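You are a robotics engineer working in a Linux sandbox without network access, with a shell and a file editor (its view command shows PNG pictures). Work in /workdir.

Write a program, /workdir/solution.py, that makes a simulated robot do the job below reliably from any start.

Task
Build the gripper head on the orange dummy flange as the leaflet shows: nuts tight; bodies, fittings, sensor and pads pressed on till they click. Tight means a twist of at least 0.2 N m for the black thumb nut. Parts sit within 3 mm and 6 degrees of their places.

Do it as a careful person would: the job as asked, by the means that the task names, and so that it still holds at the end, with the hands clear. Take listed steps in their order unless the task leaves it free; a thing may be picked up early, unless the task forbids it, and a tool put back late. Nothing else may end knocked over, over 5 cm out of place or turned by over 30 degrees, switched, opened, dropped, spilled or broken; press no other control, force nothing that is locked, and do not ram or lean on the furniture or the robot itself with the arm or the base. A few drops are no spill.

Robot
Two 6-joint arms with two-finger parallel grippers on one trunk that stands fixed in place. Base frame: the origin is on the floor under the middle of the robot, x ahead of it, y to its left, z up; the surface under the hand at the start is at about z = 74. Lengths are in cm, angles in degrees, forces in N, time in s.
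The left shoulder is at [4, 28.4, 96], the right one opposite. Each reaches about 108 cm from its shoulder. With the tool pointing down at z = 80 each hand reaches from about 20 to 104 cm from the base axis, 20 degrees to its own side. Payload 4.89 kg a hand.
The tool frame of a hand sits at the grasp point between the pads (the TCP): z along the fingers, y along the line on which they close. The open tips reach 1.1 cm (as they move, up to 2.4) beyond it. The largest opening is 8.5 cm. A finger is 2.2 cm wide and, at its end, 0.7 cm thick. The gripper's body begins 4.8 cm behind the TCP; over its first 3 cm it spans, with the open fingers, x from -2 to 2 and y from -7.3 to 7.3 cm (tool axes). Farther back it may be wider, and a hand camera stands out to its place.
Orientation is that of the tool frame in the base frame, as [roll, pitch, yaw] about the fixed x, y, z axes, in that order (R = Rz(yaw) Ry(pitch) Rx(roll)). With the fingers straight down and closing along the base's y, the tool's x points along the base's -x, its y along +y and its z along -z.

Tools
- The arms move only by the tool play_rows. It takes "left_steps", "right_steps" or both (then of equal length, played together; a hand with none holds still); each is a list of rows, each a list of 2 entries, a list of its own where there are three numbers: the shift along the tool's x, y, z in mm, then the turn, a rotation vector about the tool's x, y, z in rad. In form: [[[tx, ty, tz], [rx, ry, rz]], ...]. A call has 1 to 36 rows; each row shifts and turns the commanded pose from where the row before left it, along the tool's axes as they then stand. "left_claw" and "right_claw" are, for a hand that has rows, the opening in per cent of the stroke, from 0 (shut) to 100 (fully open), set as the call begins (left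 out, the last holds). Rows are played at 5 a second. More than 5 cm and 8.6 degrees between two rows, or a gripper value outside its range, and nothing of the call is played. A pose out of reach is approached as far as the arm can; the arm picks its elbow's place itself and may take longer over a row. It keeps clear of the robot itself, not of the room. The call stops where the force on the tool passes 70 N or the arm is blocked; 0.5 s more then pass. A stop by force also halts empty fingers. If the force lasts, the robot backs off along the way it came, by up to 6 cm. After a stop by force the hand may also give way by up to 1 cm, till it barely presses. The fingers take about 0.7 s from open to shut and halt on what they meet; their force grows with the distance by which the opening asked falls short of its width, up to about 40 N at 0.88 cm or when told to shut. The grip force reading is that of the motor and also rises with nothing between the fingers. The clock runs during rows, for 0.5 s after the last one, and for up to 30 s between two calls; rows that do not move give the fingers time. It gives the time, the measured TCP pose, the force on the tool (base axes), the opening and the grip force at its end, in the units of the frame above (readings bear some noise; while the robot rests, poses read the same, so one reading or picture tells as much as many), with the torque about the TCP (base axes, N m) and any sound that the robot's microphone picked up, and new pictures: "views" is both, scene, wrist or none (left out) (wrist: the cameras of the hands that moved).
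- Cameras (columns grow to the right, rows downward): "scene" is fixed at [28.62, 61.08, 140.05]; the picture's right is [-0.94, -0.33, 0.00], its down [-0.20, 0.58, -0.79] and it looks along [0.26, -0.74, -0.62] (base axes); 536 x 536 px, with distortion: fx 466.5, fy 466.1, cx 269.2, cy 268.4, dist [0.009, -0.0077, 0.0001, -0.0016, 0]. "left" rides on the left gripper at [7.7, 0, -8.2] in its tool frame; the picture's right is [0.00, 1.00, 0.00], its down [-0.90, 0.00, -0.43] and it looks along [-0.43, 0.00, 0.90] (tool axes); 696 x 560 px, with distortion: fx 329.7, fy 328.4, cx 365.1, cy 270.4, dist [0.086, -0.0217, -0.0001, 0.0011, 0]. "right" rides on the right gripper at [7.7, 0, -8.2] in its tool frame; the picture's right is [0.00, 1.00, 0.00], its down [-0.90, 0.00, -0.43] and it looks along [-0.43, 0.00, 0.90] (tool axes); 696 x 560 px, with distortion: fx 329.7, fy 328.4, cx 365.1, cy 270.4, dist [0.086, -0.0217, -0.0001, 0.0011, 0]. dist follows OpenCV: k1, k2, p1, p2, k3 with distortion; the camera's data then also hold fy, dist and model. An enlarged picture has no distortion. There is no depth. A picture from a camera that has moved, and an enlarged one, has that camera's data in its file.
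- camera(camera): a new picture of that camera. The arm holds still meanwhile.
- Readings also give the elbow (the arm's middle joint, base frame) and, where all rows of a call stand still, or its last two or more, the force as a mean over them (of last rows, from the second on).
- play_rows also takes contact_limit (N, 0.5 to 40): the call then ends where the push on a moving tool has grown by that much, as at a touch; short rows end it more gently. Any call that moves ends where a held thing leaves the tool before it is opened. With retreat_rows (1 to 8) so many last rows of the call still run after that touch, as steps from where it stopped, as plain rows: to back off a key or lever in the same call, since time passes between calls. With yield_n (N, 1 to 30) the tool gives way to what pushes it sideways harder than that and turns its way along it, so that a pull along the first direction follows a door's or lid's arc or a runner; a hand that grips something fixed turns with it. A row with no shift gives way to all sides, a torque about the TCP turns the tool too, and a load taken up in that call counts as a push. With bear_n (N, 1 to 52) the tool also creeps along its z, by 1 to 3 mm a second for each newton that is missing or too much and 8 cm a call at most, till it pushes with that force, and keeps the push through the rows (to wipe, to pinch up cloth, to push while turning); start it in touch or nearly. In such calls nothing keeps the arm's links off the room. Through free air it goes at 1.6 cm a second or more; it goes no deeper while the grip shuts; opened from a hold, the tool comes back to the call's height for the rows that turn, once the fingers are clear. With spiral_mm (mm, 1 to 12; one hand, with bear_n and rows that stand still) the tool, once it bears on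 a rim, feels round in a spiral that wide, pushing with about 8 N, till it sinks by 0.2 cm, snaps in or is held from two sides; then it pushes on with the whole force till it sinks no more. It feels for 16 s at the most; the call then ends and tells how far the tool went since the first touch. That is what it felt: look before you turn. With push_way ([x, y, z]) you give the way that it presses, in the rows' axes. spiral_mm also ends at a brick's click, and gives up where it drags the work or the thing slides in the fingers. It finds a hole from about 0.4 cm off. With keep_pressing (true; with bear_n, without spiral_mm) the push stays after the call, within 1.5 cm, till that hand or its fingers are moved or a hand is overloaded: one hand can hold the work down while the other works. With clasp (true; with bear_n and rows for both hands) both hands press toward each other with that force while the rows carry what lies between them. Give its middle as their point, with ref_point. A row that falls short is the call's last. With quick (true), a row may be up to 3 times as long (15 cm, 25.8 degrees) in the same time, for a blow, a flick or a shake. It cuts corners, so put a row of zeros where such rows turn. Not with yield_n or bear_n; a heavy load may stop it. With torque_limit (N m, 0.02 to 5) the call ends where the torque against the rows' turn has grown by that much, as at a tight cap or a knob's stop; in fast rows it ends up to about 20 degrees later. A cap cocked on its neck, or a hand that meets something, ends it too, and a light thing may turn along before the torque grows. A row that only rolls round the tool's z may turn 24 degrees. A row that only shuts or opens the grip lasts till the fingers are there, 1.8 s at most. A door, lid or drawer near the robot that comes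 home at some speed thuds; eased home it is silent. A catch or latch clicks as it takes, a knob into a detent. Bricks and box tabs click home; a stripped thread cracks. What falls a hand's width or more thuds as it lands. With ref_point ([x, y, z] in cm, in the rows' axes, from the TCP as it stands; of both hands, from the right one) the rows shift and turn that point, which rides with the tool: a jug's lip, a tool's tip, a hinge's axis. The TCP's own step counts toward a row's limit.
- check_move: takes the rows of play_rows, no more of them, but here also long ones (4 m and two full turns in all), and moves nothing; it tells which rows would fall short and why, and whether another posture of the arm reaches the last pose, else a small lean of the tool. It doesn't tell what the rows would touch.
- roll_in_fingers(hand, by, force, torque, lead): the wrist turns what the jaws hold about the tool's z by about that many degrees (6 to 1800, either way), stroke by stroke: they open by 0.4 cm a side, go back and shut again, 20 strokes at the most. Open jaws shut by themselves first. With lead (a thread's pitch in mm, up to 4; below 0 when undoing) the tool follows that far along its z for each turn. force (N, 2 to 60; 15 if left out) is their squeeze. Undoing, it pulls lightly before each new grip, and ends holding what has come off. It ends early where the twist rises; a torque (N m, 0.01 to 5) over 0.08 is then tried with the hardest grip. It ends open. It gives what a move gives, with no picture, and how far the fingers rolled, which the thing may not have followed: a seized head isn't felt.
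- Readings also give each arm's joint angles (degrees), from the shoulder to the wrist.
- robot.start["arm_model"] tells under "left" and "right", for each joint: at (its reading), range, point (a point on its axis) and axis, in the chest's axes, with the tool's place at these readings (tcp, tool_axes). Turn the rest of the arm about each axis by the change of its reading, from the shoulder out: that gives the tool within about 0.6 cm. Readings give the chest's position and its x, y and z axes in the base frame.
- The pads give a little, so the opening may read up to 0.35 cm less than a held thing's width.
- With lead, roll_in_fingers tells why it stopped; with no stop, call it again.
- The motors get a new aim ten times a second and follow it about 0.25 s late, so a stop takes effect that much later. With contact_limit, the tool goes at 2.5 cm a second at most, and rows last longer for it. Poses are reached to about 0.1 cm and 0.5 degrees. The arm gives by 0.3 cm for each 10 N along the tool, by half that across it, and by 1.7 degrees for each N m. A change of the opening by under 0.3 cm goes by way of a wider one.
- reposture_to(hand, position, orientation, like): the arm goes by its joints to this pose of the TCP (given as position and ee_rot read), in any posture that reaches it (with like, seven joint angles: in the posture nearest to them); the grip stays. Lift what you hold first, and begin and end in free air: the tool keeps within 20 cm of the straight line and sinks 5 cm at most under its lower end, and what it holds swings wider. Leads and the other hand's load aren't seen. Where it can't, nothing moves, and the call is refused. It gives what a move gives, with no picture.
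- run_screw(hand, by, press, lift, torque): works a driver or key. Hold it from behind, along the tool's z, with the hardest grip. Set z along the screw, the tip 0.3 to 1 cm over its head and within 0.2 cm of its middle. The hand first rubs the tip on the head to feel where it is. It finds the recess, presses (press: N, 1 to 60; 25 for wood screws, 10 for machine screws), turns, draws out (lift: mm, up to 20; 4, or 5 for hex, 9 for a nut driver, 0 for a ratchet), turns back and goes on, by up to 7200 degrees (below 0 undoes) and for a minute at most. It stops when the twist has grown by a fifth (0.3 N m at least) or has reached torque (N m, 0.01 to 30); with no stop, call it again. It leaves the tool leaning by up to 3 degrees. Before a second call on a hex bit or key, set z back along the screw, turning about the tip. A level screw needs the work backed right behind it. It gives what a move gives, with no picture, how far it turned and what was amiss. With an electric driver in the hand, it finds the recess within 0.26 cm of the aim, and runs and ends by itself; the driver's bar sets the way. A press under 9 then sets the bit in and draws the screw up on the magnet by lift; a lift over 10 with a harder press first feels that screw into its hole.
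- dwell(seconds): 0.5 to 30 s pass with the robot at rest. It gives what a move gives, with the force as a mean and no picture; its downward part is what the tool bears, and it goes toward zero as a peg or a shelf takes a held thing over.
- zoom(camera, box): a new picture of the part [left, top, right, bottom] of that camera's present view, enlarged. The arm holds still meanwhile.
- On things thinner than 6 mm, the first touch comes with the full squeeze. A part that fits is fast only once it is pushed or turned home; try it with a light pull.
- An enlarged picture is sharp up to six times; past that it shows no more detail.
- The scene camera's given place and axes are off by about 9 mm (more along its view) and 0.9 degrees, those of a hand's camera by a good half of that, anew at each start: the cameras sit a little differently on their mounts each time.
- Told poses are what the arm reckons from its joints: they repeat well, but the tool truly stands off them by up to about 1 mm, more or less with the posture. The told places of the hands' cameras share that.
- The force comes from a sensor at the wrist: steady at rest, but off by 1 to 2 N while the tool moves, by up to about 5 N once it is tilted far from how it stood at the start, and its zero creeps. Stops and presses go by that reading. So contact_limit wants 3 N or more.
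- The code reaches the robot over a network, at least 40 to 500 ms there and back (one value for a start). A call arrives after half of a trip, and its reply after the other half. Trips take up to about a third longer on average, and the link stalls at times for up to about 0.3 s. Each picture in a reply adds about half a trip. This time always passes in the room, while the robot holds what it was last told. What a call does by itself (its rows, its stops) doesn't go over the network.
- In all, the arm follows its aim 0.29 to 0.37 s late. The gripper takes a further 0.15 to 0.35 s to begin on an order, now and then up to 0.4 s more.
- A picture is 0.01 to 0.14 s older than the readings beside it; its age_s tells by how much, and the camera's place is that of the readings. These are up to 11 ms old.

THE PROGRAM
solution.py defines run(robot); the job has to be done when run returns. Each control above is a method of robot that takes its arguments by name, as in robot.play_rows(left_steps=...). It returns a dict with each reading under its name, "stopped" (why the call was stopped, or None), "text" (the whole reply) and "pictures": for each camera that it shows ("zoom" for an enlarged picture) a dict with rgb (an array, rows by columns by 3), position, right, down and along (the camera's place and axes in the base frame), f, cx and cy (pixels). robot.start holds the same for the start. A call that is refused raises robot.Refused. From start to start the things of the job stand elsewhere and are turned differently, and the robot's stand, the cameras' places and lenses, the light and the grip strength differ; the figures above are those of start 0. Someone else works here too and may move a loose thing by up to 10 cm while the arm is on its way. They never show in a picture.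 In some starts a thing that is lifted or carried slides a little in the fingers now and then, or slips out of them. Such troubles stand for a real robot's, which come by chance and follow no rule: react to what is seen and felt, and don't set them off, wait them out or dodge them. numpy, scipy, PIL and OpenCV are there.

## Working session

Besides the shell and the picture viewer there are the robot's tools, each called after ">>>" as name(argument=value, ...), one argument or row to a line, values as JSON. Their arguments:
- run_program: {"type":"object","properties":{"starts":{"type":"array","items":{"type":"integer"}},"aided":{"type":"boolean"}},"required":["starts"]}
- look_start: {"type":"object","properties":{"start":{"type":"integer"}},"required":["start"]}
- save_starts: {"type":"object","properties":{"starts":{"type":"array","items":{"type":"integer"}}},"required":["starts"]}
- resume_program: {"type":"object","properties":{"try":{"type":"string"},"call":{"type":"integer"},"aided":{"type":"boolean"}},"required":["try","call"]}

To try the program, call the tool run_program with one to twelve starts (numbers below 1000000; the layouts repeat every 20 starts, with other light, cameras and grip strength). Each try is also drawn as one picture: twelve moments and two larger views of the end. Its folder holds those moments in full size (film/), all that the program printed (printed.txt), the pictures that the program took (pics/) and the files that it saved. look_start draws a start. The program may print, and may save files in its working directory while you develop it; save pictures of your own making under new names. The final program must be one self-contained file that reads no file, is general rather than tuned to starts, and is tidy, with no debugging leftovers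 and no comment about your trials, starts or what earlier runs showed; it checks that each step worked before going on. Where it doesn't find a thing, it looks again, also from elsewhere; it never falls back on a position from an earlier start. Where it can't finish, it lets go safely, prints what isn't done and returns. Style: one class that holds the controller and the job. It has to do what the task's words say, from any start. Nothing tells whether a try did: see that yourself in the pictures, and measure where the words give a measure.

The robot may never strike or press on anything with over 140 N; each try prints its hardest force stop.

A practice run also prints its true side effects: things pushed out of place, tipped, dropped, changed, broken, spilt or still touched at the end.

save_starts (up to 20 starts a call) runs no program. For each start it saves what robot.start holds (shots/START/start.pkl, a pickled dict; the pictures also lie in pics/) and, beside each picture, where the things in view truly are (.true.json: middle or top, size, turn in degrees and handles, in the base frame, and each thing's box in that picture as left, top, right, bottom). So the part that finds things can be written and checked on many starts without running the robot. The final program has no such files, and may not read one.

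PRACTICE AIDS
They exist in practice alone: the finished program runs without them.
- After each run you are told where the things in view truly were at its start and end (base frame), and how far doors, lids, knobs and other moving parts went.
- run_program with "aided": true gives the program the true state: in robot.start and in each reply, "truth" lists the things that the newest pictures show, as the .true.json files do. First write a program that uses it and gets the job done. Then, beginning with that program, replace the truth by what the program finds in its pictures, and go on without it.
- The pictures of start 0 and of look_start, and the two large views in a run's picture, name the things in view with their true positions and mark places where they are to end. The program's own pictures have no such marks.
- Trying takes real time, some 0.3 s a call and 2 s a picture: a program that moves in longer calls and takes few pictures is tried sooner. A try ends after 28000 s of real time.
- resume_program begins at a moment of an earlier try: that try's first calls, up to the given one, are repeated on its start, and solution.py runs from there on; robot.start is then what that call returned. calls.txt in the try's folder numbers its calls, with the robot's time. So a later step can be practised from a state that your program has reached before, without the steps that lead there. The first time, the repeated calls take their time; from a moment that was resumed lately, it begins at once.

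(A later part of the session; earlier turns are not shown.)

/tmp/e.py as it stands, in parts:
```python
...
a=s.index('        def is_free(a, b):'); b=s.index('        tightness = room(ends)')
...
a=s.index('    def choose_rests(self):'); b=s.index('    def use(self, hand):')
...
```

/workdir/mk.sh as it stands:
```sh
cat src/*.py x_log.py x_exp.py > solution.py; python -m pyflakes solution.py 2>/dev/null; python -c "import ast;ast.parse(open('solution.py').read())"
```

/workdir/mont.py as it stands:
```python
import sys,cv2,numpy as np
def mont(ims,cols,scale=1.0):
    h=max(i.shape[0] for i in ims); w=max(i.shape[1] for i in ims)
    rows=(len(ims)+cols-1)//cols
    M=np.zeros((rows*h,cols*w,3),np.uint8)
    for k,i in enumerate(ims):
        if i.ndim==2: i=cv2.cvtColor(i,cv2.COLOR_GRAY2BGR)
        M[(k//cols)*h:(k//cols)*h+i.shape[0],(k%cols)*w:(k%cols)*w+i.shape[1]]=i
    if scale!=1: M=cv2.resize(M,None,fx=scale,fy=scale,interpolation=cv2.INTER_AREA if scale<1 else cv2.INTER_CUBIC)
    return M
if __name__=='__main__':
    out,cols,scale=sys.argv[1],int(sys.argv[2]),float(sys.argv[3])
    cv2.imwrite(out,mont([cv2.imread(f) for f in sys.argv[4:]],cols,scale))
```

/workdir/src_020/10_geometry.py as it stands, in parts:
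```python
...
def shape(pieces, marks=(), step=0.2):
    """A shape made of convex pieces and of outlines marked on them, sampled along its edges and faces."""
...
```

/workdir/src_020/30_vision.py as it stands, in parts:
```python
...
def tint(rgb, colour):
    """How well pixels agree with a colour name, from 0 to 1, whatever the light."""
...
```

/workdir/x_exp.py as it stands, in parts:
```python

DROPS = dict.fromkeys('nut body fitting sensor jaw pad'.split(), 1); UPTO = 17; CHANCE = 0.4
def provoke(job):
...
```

>>> run_program(
  starts=[200,201,202,203,204,205,206,207,208,209,210,211],
)

```text
start 200: the program ran to its end; ended at 975 s after 401 calls; force stops 0; side effects: none; picture: runs/020_start200/film.png
truly, at the start (base frame, cm): brown adapter plate middle [62.3, 13.3, 74.6], turned -90.0 degrees; gripper beam middle [43.6, -7.2, 75.3], turned 70.0 degrees; steel jaw middle [49.9, -42.2, 76.5], turned -103.0 degrees; steel jaw middle [42.7, -31.4, 76.5], turned -115.0 degrees; steel jaw middle [54.8, -18.3, 76.5], turned -74.0 degrees; steel jaw middle [47.7, -30.4, 76.5], turned 169.0 degrees; black thumb nut middle [39.7, 19.2, 74.9], turned 64.0 degrees; black gripper body middle [49.6, 17.4, 75.7], turned -6.0 degrees; blue air fitting middle [84.5, -43.5, 75.9], turned -142.0 degrees; orange finger pad middle [69.3, -9.0, 75.3], turned 48.0 degrees; orange finger pad middle [52.1, -24.6, 75.3], turned 15.0 degrees; black thumb nut middle [55.1, 3.6, 74.9], turned 54.0 degrees; black gripper body middle [77.7, 14.6, 75.5], turned -171.0 degrees; blue air fitting middle [77.5, -40.2, 75.9], turned 85.0 degrees; orange finger pad middle [46.8, -49.3, 75.3], turned 66.0 degrees; orange finger pad middle [70.7, -40.4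, 75.3], turned 41.0 degrees
truly, at the end (base frame, cm): brown adapter plate middle [62.0, -12.1, 79.2], turned -90.0 degrees; gripper beam middle [62.0, -12.0, 80.7], turned 90.0 degrees; steel jaw middle [60.4, 0.2, 84.9], turned -90.0 degrees; steel jaw middle [63.6, 0.2, 84.9], turned -90.0 degrees; steel jaw middle [60.4, -24.1, 84.9], turned -90.0 degrees; steel jaw middle [63.6, -24.2, 84.9], turned -90.0 degrees; black thumb nut middle [62.0, -9.2, 81.7], turned 28.0 degrees; black gripper body middle [62.0, -24.2, 82.5], turned -90.0 degrees; orange finger pad middle [63.6, 0.2, 86.5], turned 90.0 degrees; orange finger pad middle [60.4, -24.1, 86.5], turned 91.0 degrees; black thumb nut middle [62.0, -14.8, 81.7], turned 35.0 degrees; black gripper body middle [62.0, 0.2, 82.5], turned -90.0 degrees; blue air fitting middle [62.0, -19.4, 81.9], turned 105.0 degrees; orange finger pad middle [60.4, 0.2, 86.5], turned 90.0 degrees; orange finger pad middle [63.6, -24.2, 86.5], turned 90.0 degrees; yellow sensor middle [62.0, -12.0, 83.1], turned -32.0 degrees

start 201: the program ran to its end; ended at 1049 s after 395 calls; force stops 0; side effects: none; picture: runs/020_start201/film.png
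truly, at the start (base frame, cm): brown adapter plate middle [69.6, 15.7, 74.6], turned -89.0 degrees; gripper beam middle [56.1, -12.1, 75.3], turned -91.0 degrees; steel jaw middle [53.6, -40.5, 76.5], turned 26.0 degrees; steel jaw middle [62.7, -48.9, 76.5], turned -45.0 degrees; steel jaw middle [52.3, -30.8, 76.5], turned -124.0 degrees; steel jaw middle [61.9, -17.7, 76.5], turned 77.0 degrees; black thumb nut middle [61.9, 9.4, 74.9], turned 151.0 degrees; black gripper body middle [51.8, 13.0, 75.7], turned 164.0 degrees; blue air fitting middle [51.8, -46.6, 76.1], turned 34.0 degrees; orange finger pad middle [64.6, -1.6, 75.3], turned 100.0 degrees; orange finger pad middle [66.6, -6.5, 75.3], turned -110.0 degrees; black thumb nut middle [58.5, 20.6, 74.9], turned -117.0 degrees; black gripper body middle [48.9, -6.6, 75.7], turned -158.0 degrees; blue air fitting middle [52.9, -54.5, 75.9], turned -53.0 degrees; orange finger pad middle [63.5, -29.4, 75.3], turned 63.0 degrees; orange finger pad middle [46.3, -37.7, 75.2], turned 1.0 degrees
truly, at the end (base frame, cm): brown adapter plate middle [72.0, -12.0, 79.2], turned -90.0 degrees; gripper beam middle [72.0, -11.9, 80.7], turned -90.0 degrees; steel jaw middle [73.6, 0.2, 84.9], turned 90.0 degrees; steel jaw middle [70.4, 0.3, 84.9], turned 90.0 degrees; steel jaw middle [70.4, -24.1, 84.9], turned -90.0 degrees; steel jaw middle [73.5, -24.1, 84.9], turned 90.0 degrees; black thumb nut middle [72.0, -14.8, 81.7], turned 112.0 degrees; black gripper body middle [72.0, -24.1, 82.5], turned 90.0 degrees; blue air fitting middle [72.0, -19.3, 81.9], turned 59.0 degrees; orange finger pad middle [73.6, 0.2, 86.5], turned 90.0 degrees; orange finger pad middle [70.4, 0.3, 86.5], turned -90.0 degrees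; black thumb nut middle [72.0, -9.2, 81.7], turned -167.0 degrees; black gripper body middle [71.9, 0.3, 82.5], turned -90.0 degrees; blue air fitting middle [71.9, -4.5, 81.9], turned 59.0 degrees; orange finger pad middle [73.5, -24.1, 86.5], turned 91.0 degrees; orange finger pad middle [70.4, -24.1, 86.5], turned 90.0 degrees

start 202: the program ran to its end; ended at 1147 s after 424 calls; force stops 0; side effects: none; picture: runs/020_start202/film.png
truly, at the start (base frame, cm): brown adapter plate middle [68.2, 10.2, 74.4], turned 169.0 degrees; gripper beam middle [27.1, -5.8, 75.3], turned -94.0 degrees; steel jaw middle [35.1, -21.5, 76.5], turned 171.0 degrees; steel jaw middle [55.2, -43.7, 76.5], turned 17.0 degrees; steel jaw middle [42.3, -50.7, 76.5], turned -87.0 degrees; steel jaw middle [54.7, -32.7, 76.5], turned 44.0 degrees; black thumb nut middle [40.5, -13.2, 74.9], turned 46.0 degrees; black gripper body middle [58.2, 12.1, 75.7], turned -132.0 degrees; blue air fitting middle [26.3, -30.7, 76.1], turned -147.0 degrees; orange finger pad middle [53.8, -50.4, 75.3], turned 47.0 degrees; orange finger pad middle [32.9, -25.8, 75.3], turned -83.0 degrees; black thumb nut middle [54.8, -7.2, 74.9], turned -127.0 degrees; black gripper body middle [35.3, 2.2, 75.7], turned -45.0 degrees; blue air fitting middle [33.2, -11.6, 76.1], turned -171.0 degrees; orange finger pad middle [29.6, -36.4, 75.3], turned 161.0 degrees; orange finger pad middle [38.0, -27.4, 75.3], turned -13.0 degrees
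truly, at the end (base frame, cm): brown adapter plate middle [47.1, -12.0, 79.2], turned -90.0 degrees; gripper beam middle [47.1, -12.0, 80.7], turned -90.0 degrees; steel jaw middle [45.6, -24.2, 84.9], turned -90.0 degrees; steel jaw middle [48.6, 0.2, 84.9], turned 90.0 degrees; steel jaw middle [45.4, 0.2, 84.9], turned 90.0 degrees; steel jaw middle [48.7, -24.2, 84.9], turned 90.0 degrees; black thumb nut middle [47.0, -9.2, 81.7], turned 53.0 degrees; black gripper body middle [47.0, 0.2, 82.5], turned -90.0 degrees; blue air fitting middle [47.0, -4.6, 81.9], turned -150.0 degrees; orange finger pad middle [45.4, 0.2, 86.5], turned 90.0 degrees; orange finger pad middle [45.6, -24.2, 86.5], turned -90.0 degrees; black thumb nut middle [47.0, -14.8, 81.7], turned -144.0 degrees; black gripper body middle [47.1, -24.2, 82.5], turned -90.0 degrees; blue air fitting middle [47.1, -19.4, 81.9], turned -135.0 degrees; orange finger pad middle [48.7, -24.2, 86.5], turned -90.0 degrees; orange finger pad middle [48.6, 0.2, 86.5], turned -90.0 degrees

start 203: the program ran to its end; ended at 1067 s after 430 calls; force stops 0; side effects: none; picture: runs/020_start203/film.png
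truly, at the start (base frame, cm): brown adapter plate middle [88.5, 14.3, 74.4], turned -41.0 degrees; gripper beam middle [55.5, -11.6, 75.3], turned -82.0 degrees; steel jaw middle [46.9, -31.0, 76.5], turned -6.0 degrees; steel jaw middle [75.8, -20.7, 76.5], turned -57.0 degrees; steel jaw middle [74.0, -28.2, 76.5], turned 113.0 degrees; steel jaw middle [74.9, -36.1, 76.5], turned -75.0 degrees; black thumb nut middle [63.4, 10.6, 74.9], turned 140.0 degrees; black gripper body middle [49.8, 11.8, 75.7], turned -156.0 degrees; blue air fitting middle [45.8, -22.5, 76.1], turned -61.0 degrees; orange finger pad middle [51.5, -43.7, 75.3], turned 55.0 degrees; orange finger pad middle [74.0, -47.3, 75.3], turned 14.0 degrees; black thumb nut middle [69.3, 16.4, 74.9], turned 19.0 degrees; black gripper body middle [52.6, 32.8, 75.5], turned 38.0 degrees; blue air fitting middle [60.7, -52.8, 76.1], turned 67.0 degrees; orange finger pad middle [66.6, -33.8, 75.3], turned -48.0 degrees; orange finger pad middle [42.3, -32.8, 75.3], turned -48.0 degrees
truly, at the end (base frame, cm): brown adapter plate middle [67.0, -12.0, 79.2], turned -90.0 degrees; gripper beam middle [67.0, -12.0, 80.7], turned -90.0 degrees; steel jaw middle [68.6, -24.2, 84.9], turned 90.0 degrees; steel jaw middle [65.4, 0.2, 84.9], turned 89.0 degrees; steel jaw middle [68.6, 0.2, 84.9], turned 90.0 degrees; steel jaw middle [65.4, -24.2, 84.9], turned -90.0 degrees; black thumb nut middle [67.0, -9.2, 81.7], turned 104.0 degrees; black gripper body middle [67.0, -24.2, 82.5], turned 90.0 degrees; blue air fitting middle [67.0, -19.4, 81.9], turned -3.0 degrees; orange finger pad middle [68.6, -24.2, 86.5], turned 90.0 degrees; orange finger pad middle [65.4, 0.2, 86.5], turned 89.0 degrees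; black thumb nut middle [67.0, -14.8, 81.7], turned -17.0 degrees; black gripper body middle [67.0, 0.2, 82.5], turned 90.0 degrees; blue air fitting middle [67.0, -4.6, 81.9], turned -179.0 degrees; orange finger pad middle [68.6, 0.2, 86.5], turned -91.0 degrees; orange finger pad middle [65.4, -24.2, 86.5], turned -90.0 degrees

start 204: the program ran to its end; ended at 1011 s after 413 calls; force stops 0; side effects: none; picture: runs/020_start204/film.png
truly, at the start (base frame, cm): brown adapter plate middle [68.6, 2.9, 74.6], turned 66.0 degrees; gripper beam middle [56.8, -29.5, 75.3], turned -99.0 degrees; steel jaw middle [46.0, -29.0, 76.5], turned -150.0 degrees; steel jaw middle [55.9, -60.6, 76.5], turned -76.0 degrees; steel jaw middle [45.7, -46.4, 76.5], turned -78.0 degrees; steel jaw middle [66.3, -46.6, 76.5], turned 158.0 degrees; black thumb nut middle [58.1, -10.5, 74.9], turned -44.0 degrees; black gripper body middle [46.5, -4.1, 75.7], turned 30.0 degrees; blue air fitting middle [73.8, -13.2, 76.1], turned 128.0 degrees; orange finger pad middle [48.7, -57.5, 75.3], turned 53.0 degrees; orange finger pad middle [45.7, -53.3, 75.3], turned -2.0 degrees; black thumb nut middle [54.5, 9.8, 74.9], turned -18.0 degrees; black gripper body middle [58.3, 2.8, 75.7], turned 64.0 degrees; blue air fitting middle [76.0, -22.5, 76.1], turned -173.0 degrees; orange finger pad middle [54.0, -54.6, 75.3], turned 163.0 degrees; orange finger pad middle [47.7, -41.6, 75.3], turned 164.0 degrees
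truly, at the end (base frame, cm): brown adapter plate middle [67.0, -22.0, 79.2], turned 90.0 degrees; gripper beam middle [67.1, -22.0, 80.7], turned -90.0 degrees; steel jaw middle [68.7, -9.8, 84.9], turned -90.0 degrees; steel jaw middle [65.5, -9.8, 84.9], turned 90.0 degrees; steel jaw middle [65.5, -34.2, 84.9], turned -90.0 degrees; steel jaw middle [68.7, -34.2, 84.9], turned 90.0 degrees; black thumb nut middle [67.0, -24.8, 81.7], turned -79.0 degrees; black gripper body middle [67.1, -9.8, 82.5], turned 90.0 degrees; blue air fitting middle [67.1, -14.6, 81.9], turned -178.0 degrees; orange finger pad middle [68.7, -34.2, 86.5], turned 89.0 degrees; orange finger pad middle [65.5, -34.2, 86.5], turned 89.0 degrees; black thumb nut middle [67.0, -19.2, 81.7], turned -55.0 degrees; black gripper body middle [67.1, -34.2, 82.5], turned 90.0 degrees; blue air fitting middle [67.1, -29.4, 81.9], turned 120.0 degrees; orange finger pad middle [68.7, -9.8, 86.5], turned -90.0 degrees; orange finger pad middle [65.5, -9.8, 86.5], turned -90.0 degrees

start 205: the program ran to its end; ended at 1118 s after 420 calls; force stops 0; side effects: none; picture: runs/020_start205/film.png
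truly, at the start (base frame, cm): brown adapter plate middle [57.6, 10.2, 74.6], turned 121.0 degrees; gripper beam middle [57.7, -13.9, 75.3], turned -83.0 degrees; steel jaw middle [50.5, -27.5, 76.5], turned -29.0 degrees; steel jaw middle [69.1, -43.9, 76.5], turned -37.0 degrees; steel jaw middle [63.7, -53.1, 76.5], turned 156.0 degrees; steel jaw middle [58.2, -42.9, 76.5], turned 140.0 degrees; black thumb nut middle [72.4, 15.6, 74.9], turned 13.0 degrees; black gripper body middle [78.2, 7.3, 75.7], turned -60.0 degrees; blue air fitting middle [59.6, -38.4, 76.1], turned 52.0 degrees; orange finger pad middle [78.6, -18.9, 75.3], turned 107.0 degrees; orange finger pad middle [58.5, -50.0, 75.3], turned -73.0 degrees; black thumb nut middle [71.5, 9.3, 74.9], turned 55.0 degrees; black gripper body middle [49.7, -4.5, 75.7], turned 169.0 degrees; blue air fitting middle [65.1, -6.6, 76.1], turned 22.0 degrees; orange finger pad middle [59.8, -33.6, 75.3], turned 54.0 degrees; orange finger pad middle [66.4, -18.0, 75.3], turned 15.0 degrees
truly, at the end (base frame, cm): brown adapter plate middle [72.0, -12.0, 79.2], turned 90.0 degrees; gripper beam middle [72.1, -12.0, 80.7], turned -90.0 degrees; steel jaw middle [70.5, -24.1, 84.9], turned 90.0 degrees; steel jaw middle [73.7, 0.3, 84.9], turned 91.0 degrees; steel jaw middle [70.5, 0.3, 84.9], turned -90.0 degrees; steel jaw middle [73.7, -24.2, 84.9], turned -90.0 degrees; black thumb nut middle [72.0, -9.2, 81.7], turned -57.0 degrees; black gripper body middle [72.1, 0.2, 82.5], turned -90.0 degrees; blue air fitting middle [72.1, -4.6, 81.9], turned 75.0 degrees; orange finger pad middle [70.5, -24.1, 86.5], turned 90.0 degrees; orange finger pad middle [73.7, 0.3, 86.5], turned 91.0 degrees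; black thumb nut middle [72.0, -14.8, 81.7], turned 91.0 degrees; black gripper body middle [72.1, -24.2, 82.5], turned 90.0 degrees; blue air fitting middle [72.1, -19.4, 81.9], turned 62.0 degrees; orange finger pad middle [73.7, -24.2, 86.5], turned 90.0 degrees; orange finger pad middle [70.5, 0.3, 86.5], turned 89.0 degrees

start 206: the program ran to its end; ended at 1002 s after 410 calls; force stops 0; side effects: none; picture: runs/020_start206/film.png
truly, at the start (base frame, cm): brown adapter plate middle [70.5, 12.5, 74.6], turned 145.0 degrees; gripper beam middle [48.3, -15.7, 75.3], turned -90.0 degrees; steel jaw middle [43.4, -29.2, 76.5], turned -14.0 degrees; steel jaw middle [39.9, -35.0, 76.5], turned 179.0 degrees; steel jaw middle [69.6, -28.7, 76.5], turned 18.0 degrees; steel jaw middle [77.4, -45.0, 76.3], turned -105.0 degrees; black thumb nut middle [54.1, -10.6, 74.9], turned -41.0 degrees; black gripper body middle [46.9, 9.2, 75.7], turned 16.0 degrees; blue air fitting middle [54.3, -21.4, 76.1], turned 157.0 degrees; orange finger pad middle [44.0, -39.9, 75.3], turned -166.0 degrees; orange finger pad middle [48.3, -40.0, 75.3], turned 119.0 degrees; black thumb nut middle [60.0, 20.1, 74.9], turned -170.0 degrees; black gripper body middle [49.6, 20.3, 75.7], turned 152.0 degrees; blue air fitting middle [41.1, -16.8, 76.1], turned -153.0 degrees; orange finger pad middle [53.8, -26.3, 75.3], turned 50.0 degrees; orange finger pad middle [45.5, -44.6, 75.3], turned 46.0 degrees
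truly, at the end (base frame, cm): brown adapter plate middle [62.0, -12.1, 79.2], turned -90.0 degrees; gripper beam middle [62.0, -12.0, 80.7], turned -90.0 degrees; steel jaw middle [63.6, -24.2, 84.9], turned 90.0 degrees; steel jaw middle [63.6, 0.2, 84.9], turned -91.0 degrees; steel jaw middle [60.4, -24.3, 84.9], turned 90.0 degrees; steel jaw middle [60.4, 0.1, 84.9], turned -90.0 degrees; black thumb nut middle [62.0, -9.2, 81.7], turned -63.0 degrees; black gripper body middle [62.0, 0.2, 82.5], turned -90.0 degrees; blue air fitting middle [62.0, -4.6, 81.9], turned -88.0 degrees; orange finger pad middle [63.6, 0.2, 86.5], turned -90.0 degrees; orange finger pad middle [60.4, -24.3, 86.5], turned 90.0 degrees; black thumb nut middle [62.0, -14.8, 81.7], turned 126.0 degrees; black gripper body middle [62.0, -24.2, 82.5], turned 90.0 degrees; blue air fitting middle [62.0, -19.4, 81.9], turned -114.0 degrees; orange finger pad middle [60.4, 0.1, 86.5], turned 90.0 degrees; orange finger pad middle [63.6, -24.2, 86.5], turned 91.0 degrees

start 207: the program ran to its end; ended at 1188 s after 495 calls; force stops 0; side effects: none; picture: runs/020_start207/film.png
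truly, at the start (base frame, cm): brown adapter plate middle [49.5, 15.7, 74.6], turned 54.0 degrees; gripper beam middle [58.7, -17.0, 75.3], turned 98.0 degrees; steel jaw middle [80.6, -42.8, 76.5], turned -135.0 degrees; steel jaw middle [58.9, -39.6, 76.5], turned 33.0 degrees; steel jaw middle [79.8, -11.0, 76.5], turned -49.0 degrees; steel jaw middle [54.5, -43.1, 76.5], turned -55.0 degrees; black thumb nut middle [65.9, -6.0, 74.9], turned 156.0 degrees; black gripper body middle [55.9, 5.7, 75.7], turned 36.0 degrees; blue air fitting middle [68.8, -34.4, 76.1], turned -31.0 degrees; orange finger pad middle [51.0, -12.3, 75.3], turned -163.0 degrees; orange finger pad middle [54.6, -35.1, 75.3], turned 47.0 degrees; black thumb nut middle [70.6, 1.2, 74.9], turned -48.0 degrees; black gripper body middle [71.7, 7.6, 75.7], turned -116.0 degrees; blue air fitting middle [59.8, -53.4, 76.1], turned -101.0 degrees; orange finger pad middle [54.4, -54.1, 75.3], turned 48.0 degrees; orange finger pad middle [72.1, -56.0, 75.3], turned -4.0 degrees
truly, at the end (base frame, cm): brown adapter plate middle [72.0, -17.0, 79.2], turned -90.0 degrees; gripper beam middle [72.1, -16.9, 80.7], turned 90.0 degrees; steel jaw middle [73.7, -29.1, 84.9], turned -90.0 degrees; steel jaw middle [70.5, -29.1, 84.9], turned 91.0 degrees; steel jaw middle [70.5, -4.8, 84.9], turned -91.0 degrees; steel jaw middle [73.7, -4.8, 84.9], turned 90.0 degrees; black thumb nut middle [72.0, -19.8, 81.7], turned 156.0 degrees; black gripper body middle [72.1, -4.7, 82.5], turned 90.0 degrees; blue air fitting middle [72.0, -24.3, 81.9], turned -31.0 degrees; orange finger pad middle [70.5, -29.1, 86.5], turned 90.0 degrees; orange finger pad middle [73.7, -29.1, 86.5], turned 89.0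 degrees; black thumb nut middle [72.0, -14.2, 81.7], turned -15.0 degrees; black gripper body middle [72.0, -29.1, 82.5], turned -90.0 degrees; blue air fitting middle [72.1, -9.5, 81.9], turned -4.0 degrees; orange finger pad middle [73.7, -4.8, 86.5], turned 90.0 degrees; orange finger pad middle [70.5, -4.8, 86.5], turned -91.0 degrees

start 208: the program ran to its end; ended at 1046 s after 432 calls; force stops 0; side effects: none; picture: runs/020_start208/film.png
truly, at the start (base frame, cm): brown adapter plate middle [48.9, 16.2, 74.6], turned -11.0 degrees; gripper beam middle [54.5, -15.3, 75.3], turned 89.0 degrees; steel jaw middle [67.0, -33.2, 76.5], turned -175.0 degrees; steel jaw middle [71.7, -55.5, 76.5], turned -55.0 degrees; steel jaw middle [48.4, -58.7, 76.5], turned 98.0 degrees; steel jaw middle [69.2, -29.4, 76.5], turned 23.0 degrees; black thumb nut middle [73.5, 0.3, 74.8], turned -68.0 degrees; black gripper body middle [46.5, 4.3, 75.7], turned 71.0 degrees; blue air fitting middle [51.2, -50.5, 76.1], turned 98.0 degrees; orange finger pad middle [69.1, -21.6, 75.3], turned -143.0 degrees; orange finger pad middle [58.9, -59.8, 75.3], turned 35.0 degrees; black thumb nut middle [58.7, 12.7, 74.9], turned -83.0 degrees; black gripper body middle [64.0, 0.8, 75.7], turned 24.0 degrees; blue air fitting middle [84.4, -55.8, 75.9], turned -63.0 degrees; orange finger pad middle [50.3, -44.0, 75.3], turned 82.0 degrees; orange finger pad middle [59.3, -54.8, 75.3], turned 127.0 degrees
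truly, at the end (base frame, cm): brown adapter plate middle [62.0, -22.0, 79.2], turned -90.0 degrees; gripper beam middle [62.0, -21.9, 80.7], turned 90.0 degrees; steel jaw middle [63.7, -9.7, 84.9], turned -90.0 degrees; steel jaw middle [60.5, -9.7, 84.9], turned -91.0 degrees; steel jaw middle [60.4, -34.1, 84.9], turned 90.0 degrees; steel jaw middle [63.6, -34.2, 84.9], turned -90.0 degrees; black thumb nut middle [62.0, -19.2, 81.7], turned -88.0 degrees; black gripper body middle [62.0, -34.1, 82.5], turned 90.0 degrees; blue air fitting middle [62.0, -29.3, 81.9], turned 59.0 degrees; orange finger pad middle [63.7, -9.7, 86.5], turned -91.0 degrees; orange finger pad middle [60.5, -9.7, 86.5], turned 89.0 degrees; black thumb nut middle [62.0, -24.8, 81.7], turned -163.0 degrees; black gripper body middle [62.0, -9.7, 82.5], turned 90.0 degrees; blue air fitting middle [62.0, -14.5, 81.9], turned -61.0 degrees; orange finger pad middle [63.6, -34.2, 86.5], turned 90.0 degrees; orange finger pad middle [60.4, -34.1, 86.5], turned 90.0 degrees

start 209: the program ran to its end; ended at 1088 s after 454 calls; force stops 0; side effects: none; picture: runs/020_start209/film.png
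truly, at the start (base frame, cm): brown adapter plate middle [54.3, 26.6, 74.6], turned 128.0 degrees; gripper beam middle [56.7, -9.9, 75.3], turned -56.0 degrees; steel jaw middle [91.8, -48.8, 76.3], turned -118.0 degrees; steel jaw middle [60.6, -35.3, 76.5], turned 49.0 degrees; steel jaw middle [51.2, -29.4, 76.5], turned -71.0 degrees; steel jaw middle [79.2, -14.4, 76.5], turned 51.0 degrees; black thumb nut middle [90.0, 9.2, 74.7], turned -34.0 degrees; black gripper body middle [61.8, 10.9, 75.7], turned -137.0 degrees; blue air fitting middle [56.8, -28.7, 76.1], turned 16.0 degrees; orange finger pad middle [48.5, -37.9, 75.3], turned 31.0 degrees; orange finger pad middle [71.8, -51.5, 75.3], turned 58.0 degrees; black thumb nut middle [72.9, 11.5, 74.9], turned 90.0 degrees; black gripper body middle [52.2, 16.4, 75.7], turned 137.0 degrees; blue air fitting middle [80.4, -28.9, 76.1], turned -31.0 degrees; orange finger pad middle [64.0, -27.0, 75.3], turned 4.0 degrees; orange finger pad middle [70.7, -31.4, 75.3], turned -4.0 degrees
truly, at the end (base frame, cm): brown adapter plate middle [72.1, -11.9, 79.2], turned 90.0 degrees; gripper beam middle [72.0, -12.0, 80.7], turned -90.0 degrees; steel jaw middle [70.5, 0.2, 84.9], turned -90.0 degrees; steel jaw middle [70.3, -24.2, 84.9], turned 90.0 degrees; steel jaw middle [73.5, -24.2, 84.9], turned -90.0 degrees; steel jaw middle [73.7, 0.1, 84.9], turned -91.0 degrees; black thumb nut middle [72.0, -9.2, 81.7], turned 155.0 degrees; black gripper body middle [72.0, 0.2, 82.5], turned -90.0 degrees; blue air fitting middle [72.0, -4.6, 81.9], turned 74.0 degrees; orange finger pad middle [73.5, -24.2, 86.5], turned 90.0 degrees; orange finger pad middle [70.5, 0.2, 86.5], turned 90.0 degrees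; black thumb nut middle [72.0, -14.8, 81.7], turned 57.0 degrees; black gripper body middle [71.9, -24.2, 82.5], turned 90.0 degrees; blue air fitting middle [71.9, -19.4, 81.9], turned 31.0 degrees; orange finger pad middle [70.3, -24.2, 86.5], turned 90.0 degrees; orange finger pad middle [73.7, 0.1, 86.5], turned -91.0 degrees

start 210: the program ran to its end; ended at 1205 s after 476 calls; force stops 0; side effects: none; picture: runs/020_start210/film.png
truly, at the start (base frame, cm): brown adapter plate middle [69.0, 9.3, 74.6], turned 91.0 degrees; gripper beam middle [54.1, -38.8, 75.3], turned -83.0 degrees; steel jaw middle [63.1, -39.9, 76.5], turned -139.0 degrees; steel jaw middle [84.8, -9.8, 76.5], turned 128.0 degrees; steel jaw middle [84.5, -27.5, 76.5], turned 29.0 degrees; steel jaw middle [67.8, -23.3, 76.5], turned 79.0 degrees; black thumb nut middle [85.1, -3.5, 74.9], turned -51.0 degrees; black gripper body middle [61.9, -2.8, 75.7], turned -163.0 degrees; blue air fitting middle [69.1, -49.0, 76.1], turned -168.0 degrees; orange finger pad middle [65.4, -12.4, 75.3], turned 124.0 degrees; orange finger pad middle [83.7, -45.4, 75.3], turned 108.0 degrees; black thumb nut middle [86.1, 7.0, 74.9], turned 55.0 degrees; black gripper body middle [57.0, 19.6, 75.7], turned 147.0 degrees; blue air fitting middle [64.8, -30.3, 76.1], turned -31.0 degrees; orange finger pad middle [55.0, -11.7, 75.3], turned 15.0 degrees; orange finger pad middle [62.6, -34.3, 75.3], turned -19.0 degrees
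truly, at the end (base frame, cm): brown adapter plate middle [77.0, -12.0, 79.2], turned 90.0 degrees; gripper beam middle [77.1, -12.0, 80.7], turned 90.0 degrees; steel jaw middle [75.5, -24.2, 84.9], turned -90.0 degrees; steel jaw middle [75.4, 0.2, 84.9], turned 90.0 degrees; steel jaw middle [78.7, 0.2, 84.9], turned 90.0 degrees; steel jaw middle [78.6, -24.2, 84.9], turned 90.0 degrees; black thumb nut middle [77.0, -14.8, 81.7], turned -84.0 degrees; black gripper body middle [77.0, 0.2, 82.5], turned -90.0 degrees; blue air fitting middle [77.0, -4.6, 81.9], turned -15.0 degrees; orange finger pad middle [78.6, -24.2, 86.5], turned 90.0 degrees; orange finger pad middle [75.4, 0.2, 86.5], turned -89.0 degrees; black thumb nut middle [77.0, -9.2, 81.7], turned 56.0 degrees; black gripper body middle [77.1, -24.2, 82.5], turned 90.0 degrees; blue air fitting middle [77.1, -19.4, 81.9], turned 23.0 degrees; orange finger pad middle [78.7, 0.2, 86.5], turned -90.0 degrees; orange finger pad middle [75.5, -24.2, 86.5], turned -90.0 degrees

start 211: the program ran to its end; ended at 1268 s after 487 calls; force stops 0; side effects: none; picture: runs/020_start211/film.png
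truly, at the start (base frame, cm): brown adapter plate middle [72.3, 22.5, 74.6], turned -151.0 degrees; gripper beam middle [72.0, -11.4, 75.3], turned -90.0 degrees; steel jaw middle [92.0, -14.9, 76.5], turned -146.0 degrees; steel jaw middle [67.1, -28.7, 76.5], turned 172.0 degrees; steel jaw middle [69.1, -46.5, 76.5], turned -87.0 degrees; steel jaw middle [95.5, -25.0, 76.5], turned 79.0 degrees; black thumb nut middle [66.2, -12.8, 74.9], turned -1.0 degrees; black gripper body middle [78.2, 6.4, 75.7], turned 10.0 degrees; blue air fitting middle [79.2, -22.1, 76.1], turned -9.0 degrees; orange finger pad middle [73.2, -33.5, 75.3], turned -144.0 degrees; orange finger pad middle [85.4, -46.0, 75.3], turned -90.0 degrees; black thumb nut middle [94.4, 17.6, 74.9], turned -5.0 degrees; black gripper body middle [86.9, 10.3, 75.7], turned -142.0 degrees; blue air fitting middle [94.5, -51.1, 76.1], turned 6.0 degrees; orange finger pad middle [76.5, -26.3, 75.3], turned -106.0 degrees; orange finger pad middle [94.8, -34.4, 75.3], turned 145.0 degrees
truly, at the end (base frame, cm): brown adapter plate middle [87.0, -12.0, 79.2], turned -90.0 degrees; gripper beam middle [87.0, -12.0, 80.7], turned -90.0 degrees; steel jaw middle [85.3, -24.2, 84.9], turned -90.0 degrees; steel jaw middle [88.6, -24.3, 84.9], turned -90.0 degrees; steel jaw middle [88.7, 0.2, 84.9], turned 90.0 degrees; steel jaw middle [85.5, 0.1, 84.9], turned 90.0 degrees; black thumb nut middle [87.0, -14.8, 81.7], turned -18.0 degrees; black gripper body middle [87.0, -24.2, 82.5], turned -90.0 degrees; blue air fitting middle [87.0, -19.4, 81.9], turned 34.0 degrees; orange finger pad middle [85.3, -24.2, 86.5], turned -90.0 degrees; orange finger pad middle [85.5, 0.1, 86.5], turned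 89.0 degrees; black thumb nut middle [87.0, -9.2, 81.7], turned -58.0 degrees; black gripper body middle [87.1, 0.2, 82.5], turned -90.0 degrees; blue air fitting middle [87.0, -4.6, 81.9], turned 120.0 degrees; orange finger pad middle [88.6, -24.3, 86.5], turned -90.0 degrees; orange finger pad middle [88.7, 0.2, 86.5], turned 89.0 degrees
```

```bash
cd /workdir; cp solution.py final_020.py; wc -c runs/020_*/printed.txt; ls runs/020_start200 runs/020_start200/film; ls runs/020_start200/pics | tail -4; head -c 1500 runs/020_start200/calls.txt; echo; tail -n 3 runs/020_start200/calls.txt | cut -c1-300; du -sh runs; df -h . | tail -1
```

```text
0 runs/020_start200/printed.txt
0 runs/020_start201/printed.txt
0 runs/020_start202/printed.txt
0 runs/020_start203/printed.txt
0 runs/020_start204/printed.txt
0 runs/020_start205/printed.txt
0 runs/020_start206/printed.txt
0 runs/020_start207/printed.txt
0 runs/020_start208/printed.txt
0 runs/020_start209/printed.txt
0 runs/020_start210/printed.txt
0 runs/020_start211/printed.txt
0 total
runs/020_start200:
calls.txt
film
film.png
pics
printed.txt
solution.py

runs/020_start200/film:
00_0s.png
01_31s.png
02_71s.png
03_123s.png
04_170s.png
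05_224s.png
06_321s.png
07_403s.png
08_503s.png
09_623s.png
10_864s.png
11_975s.png
445_zoom.json
445_zoom.png
447_zoom.json
447_zoom.png
1 4.6 s play_rows
2 8.0 s play_rows
3 8.1 s zoom
4 11.8 s play_rows
5 11.9 s zoom
6 14.5 s play_rows
7 14.6 s zoom
8 18.1 s play_rows
9 18.2 s zoom
10 22.2 s play_rows
11 22.3 s zoom
12 24.4 s play_rows
13 24.5 s zoom
14 27.0 s play_rows
15 27.1 s zoom
16 30.7 s play_rows
17 30.8 s zoom
18 32.9 s play_rows
19 33.0 s zoom
20 35.3 s play_rows
21 35.4 s zoom
22 37.7 s play_rows
23 37.8 s zoom
24 41.0 s play_rows
25 45.4 s play_rows
26 45.5 s zoom
27 49.2 s play_rows
28 49.3 s zoom
29 51.9 s play_rows
30 52.0 s zoom
31 55.5 s play_rows
32 55.6 s zoom
33 60.4 s play_rows
34 60.5 s zoom
35 63.1 s play_rows
36 63.2 s zoom
37 65.8 s play_rows
38 65.9 s zoom
39 68.4 s play_rows
40 68.5 s zoom
41 70.9 s play_rows
42 71.0 s zoom
43 103.6 s play_rows
44 108.2 s play_rows
45 108.3 s zoom
46 109.4 s play_rows
47 113.1 s play_rows
48 115.3 s play_rows
49 119.3 s play_rows
50 122.7 s play_rows
51 122.8 s zoom
52 125.2 s play_rows
53 125.3 s zoom
54 132.4 s play_rows
55 134.2 s play_rows
56 137.2 s play_rows
57 137.3 s zoom
58 147.2 s play_rows
59 147.2 s zoom
60 148.4 s play_rows
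61 152.1 s play_rows
62 154.3 s play_rows
63 158.3 s play_rows
64 161.2 s play_rows
65 161.3 s zoom
66 163.6 s play_rows
67 163.7 s zoom
68 169.9 s play_rows
69 171.2 s play_rows
70 174.2 s play_rows
71 174.3 s zoom
72 189.2 s play_rows
73 189.3 s zoom
74 190.4 s play_rows
75 194.4 s play_rows
76 195.9 s play_rows
77 199.9 s play_rows
78 202.9 s play_rows
79 203.0 s zoom
80 206.1 s play_rows
81 206.2 s zoom
82 211.2
399 969.0 s zoom
400 972.8 s play_rows
401 974.7 s play_rows
9.4G	runs
/dev/vda        252G   11G   71G  14% /
```

View /workdir/runs/020_start207/film.png

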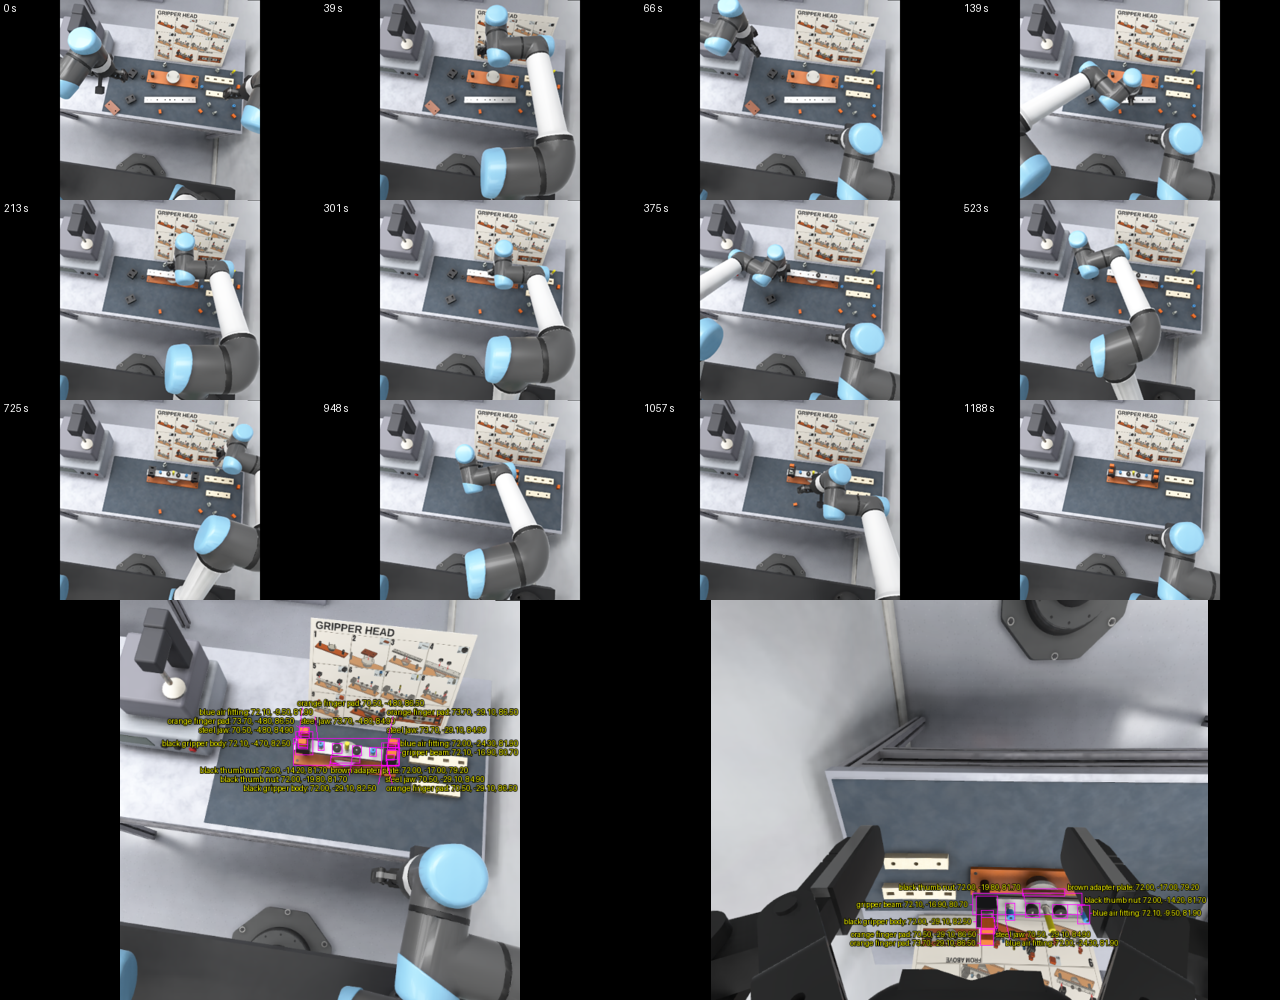

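```bash
cd /workdir && export OMP_NUM_THREADS=1; cat runs/020_start200/pics/447_zoom.json | head -c 600; cat > t_end.py <<'E'
from dev import *
# t_end.py RUN : the last close-up of the sensor in each try
ims=[]
for d in sorted(glob.glob(f'runs/{sys.argv[1]}_start*')):
    best=None
    for f in sorted(glob.glob(d+'/pics/*_zoom.png'),key=lambda f:int(os.path.basename(f).split('_')[0]))[-9:]:
        im=cv2.imread(f); h,w=im.shape[:2]; y=tint(im[...,::-1].astype(np.float32),'yellow')[h//4:3*h//4,w//4:3*w//4].mean()
        if not best or y>best[0]: best=(y,im)
    im=cv2.resize(best[1],(260,260),interpolation=cv2.INTER_AREA); cv2.putText(im,d.split('start')[1],(3,14),0,.5,(0,255,255),1); ims.append(im)
cv2.imwrite('v/a.png',mont(ims,4,1))
E
python t_end.py 020
```

```text
{"position": [58.38, -6.71, 104.12], "right": [-0.2196, 0.9047, -0.365], "down": [0.8811, 0.3446, 0.3241], "along": [0.4191, -0.2504, -0.8728], "f": 1462.6, "cx": 313.3, "cy": 709.6, "age_s": 0.097}
```

View /workdir/v/a.png

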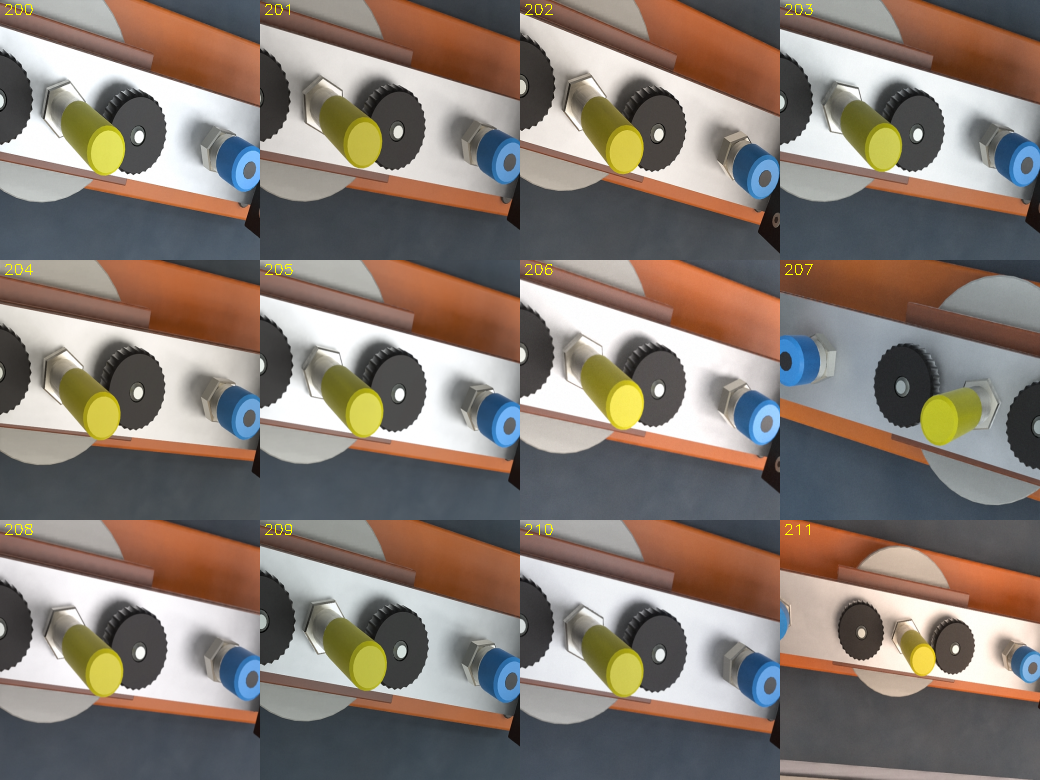

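```bash
cd /workdir && sed -i "s/CHANCE = 0.4/CHANCE = 0.35/" x_exp.py && sh mk.sh && grep -n "^DROPS" solution.py
```

```text
2144:DROPS = dict.fromkeys('nut body fitting sensor jaw pad'.split(), 1); UPTO = 17; CHANCE = 0.35
```

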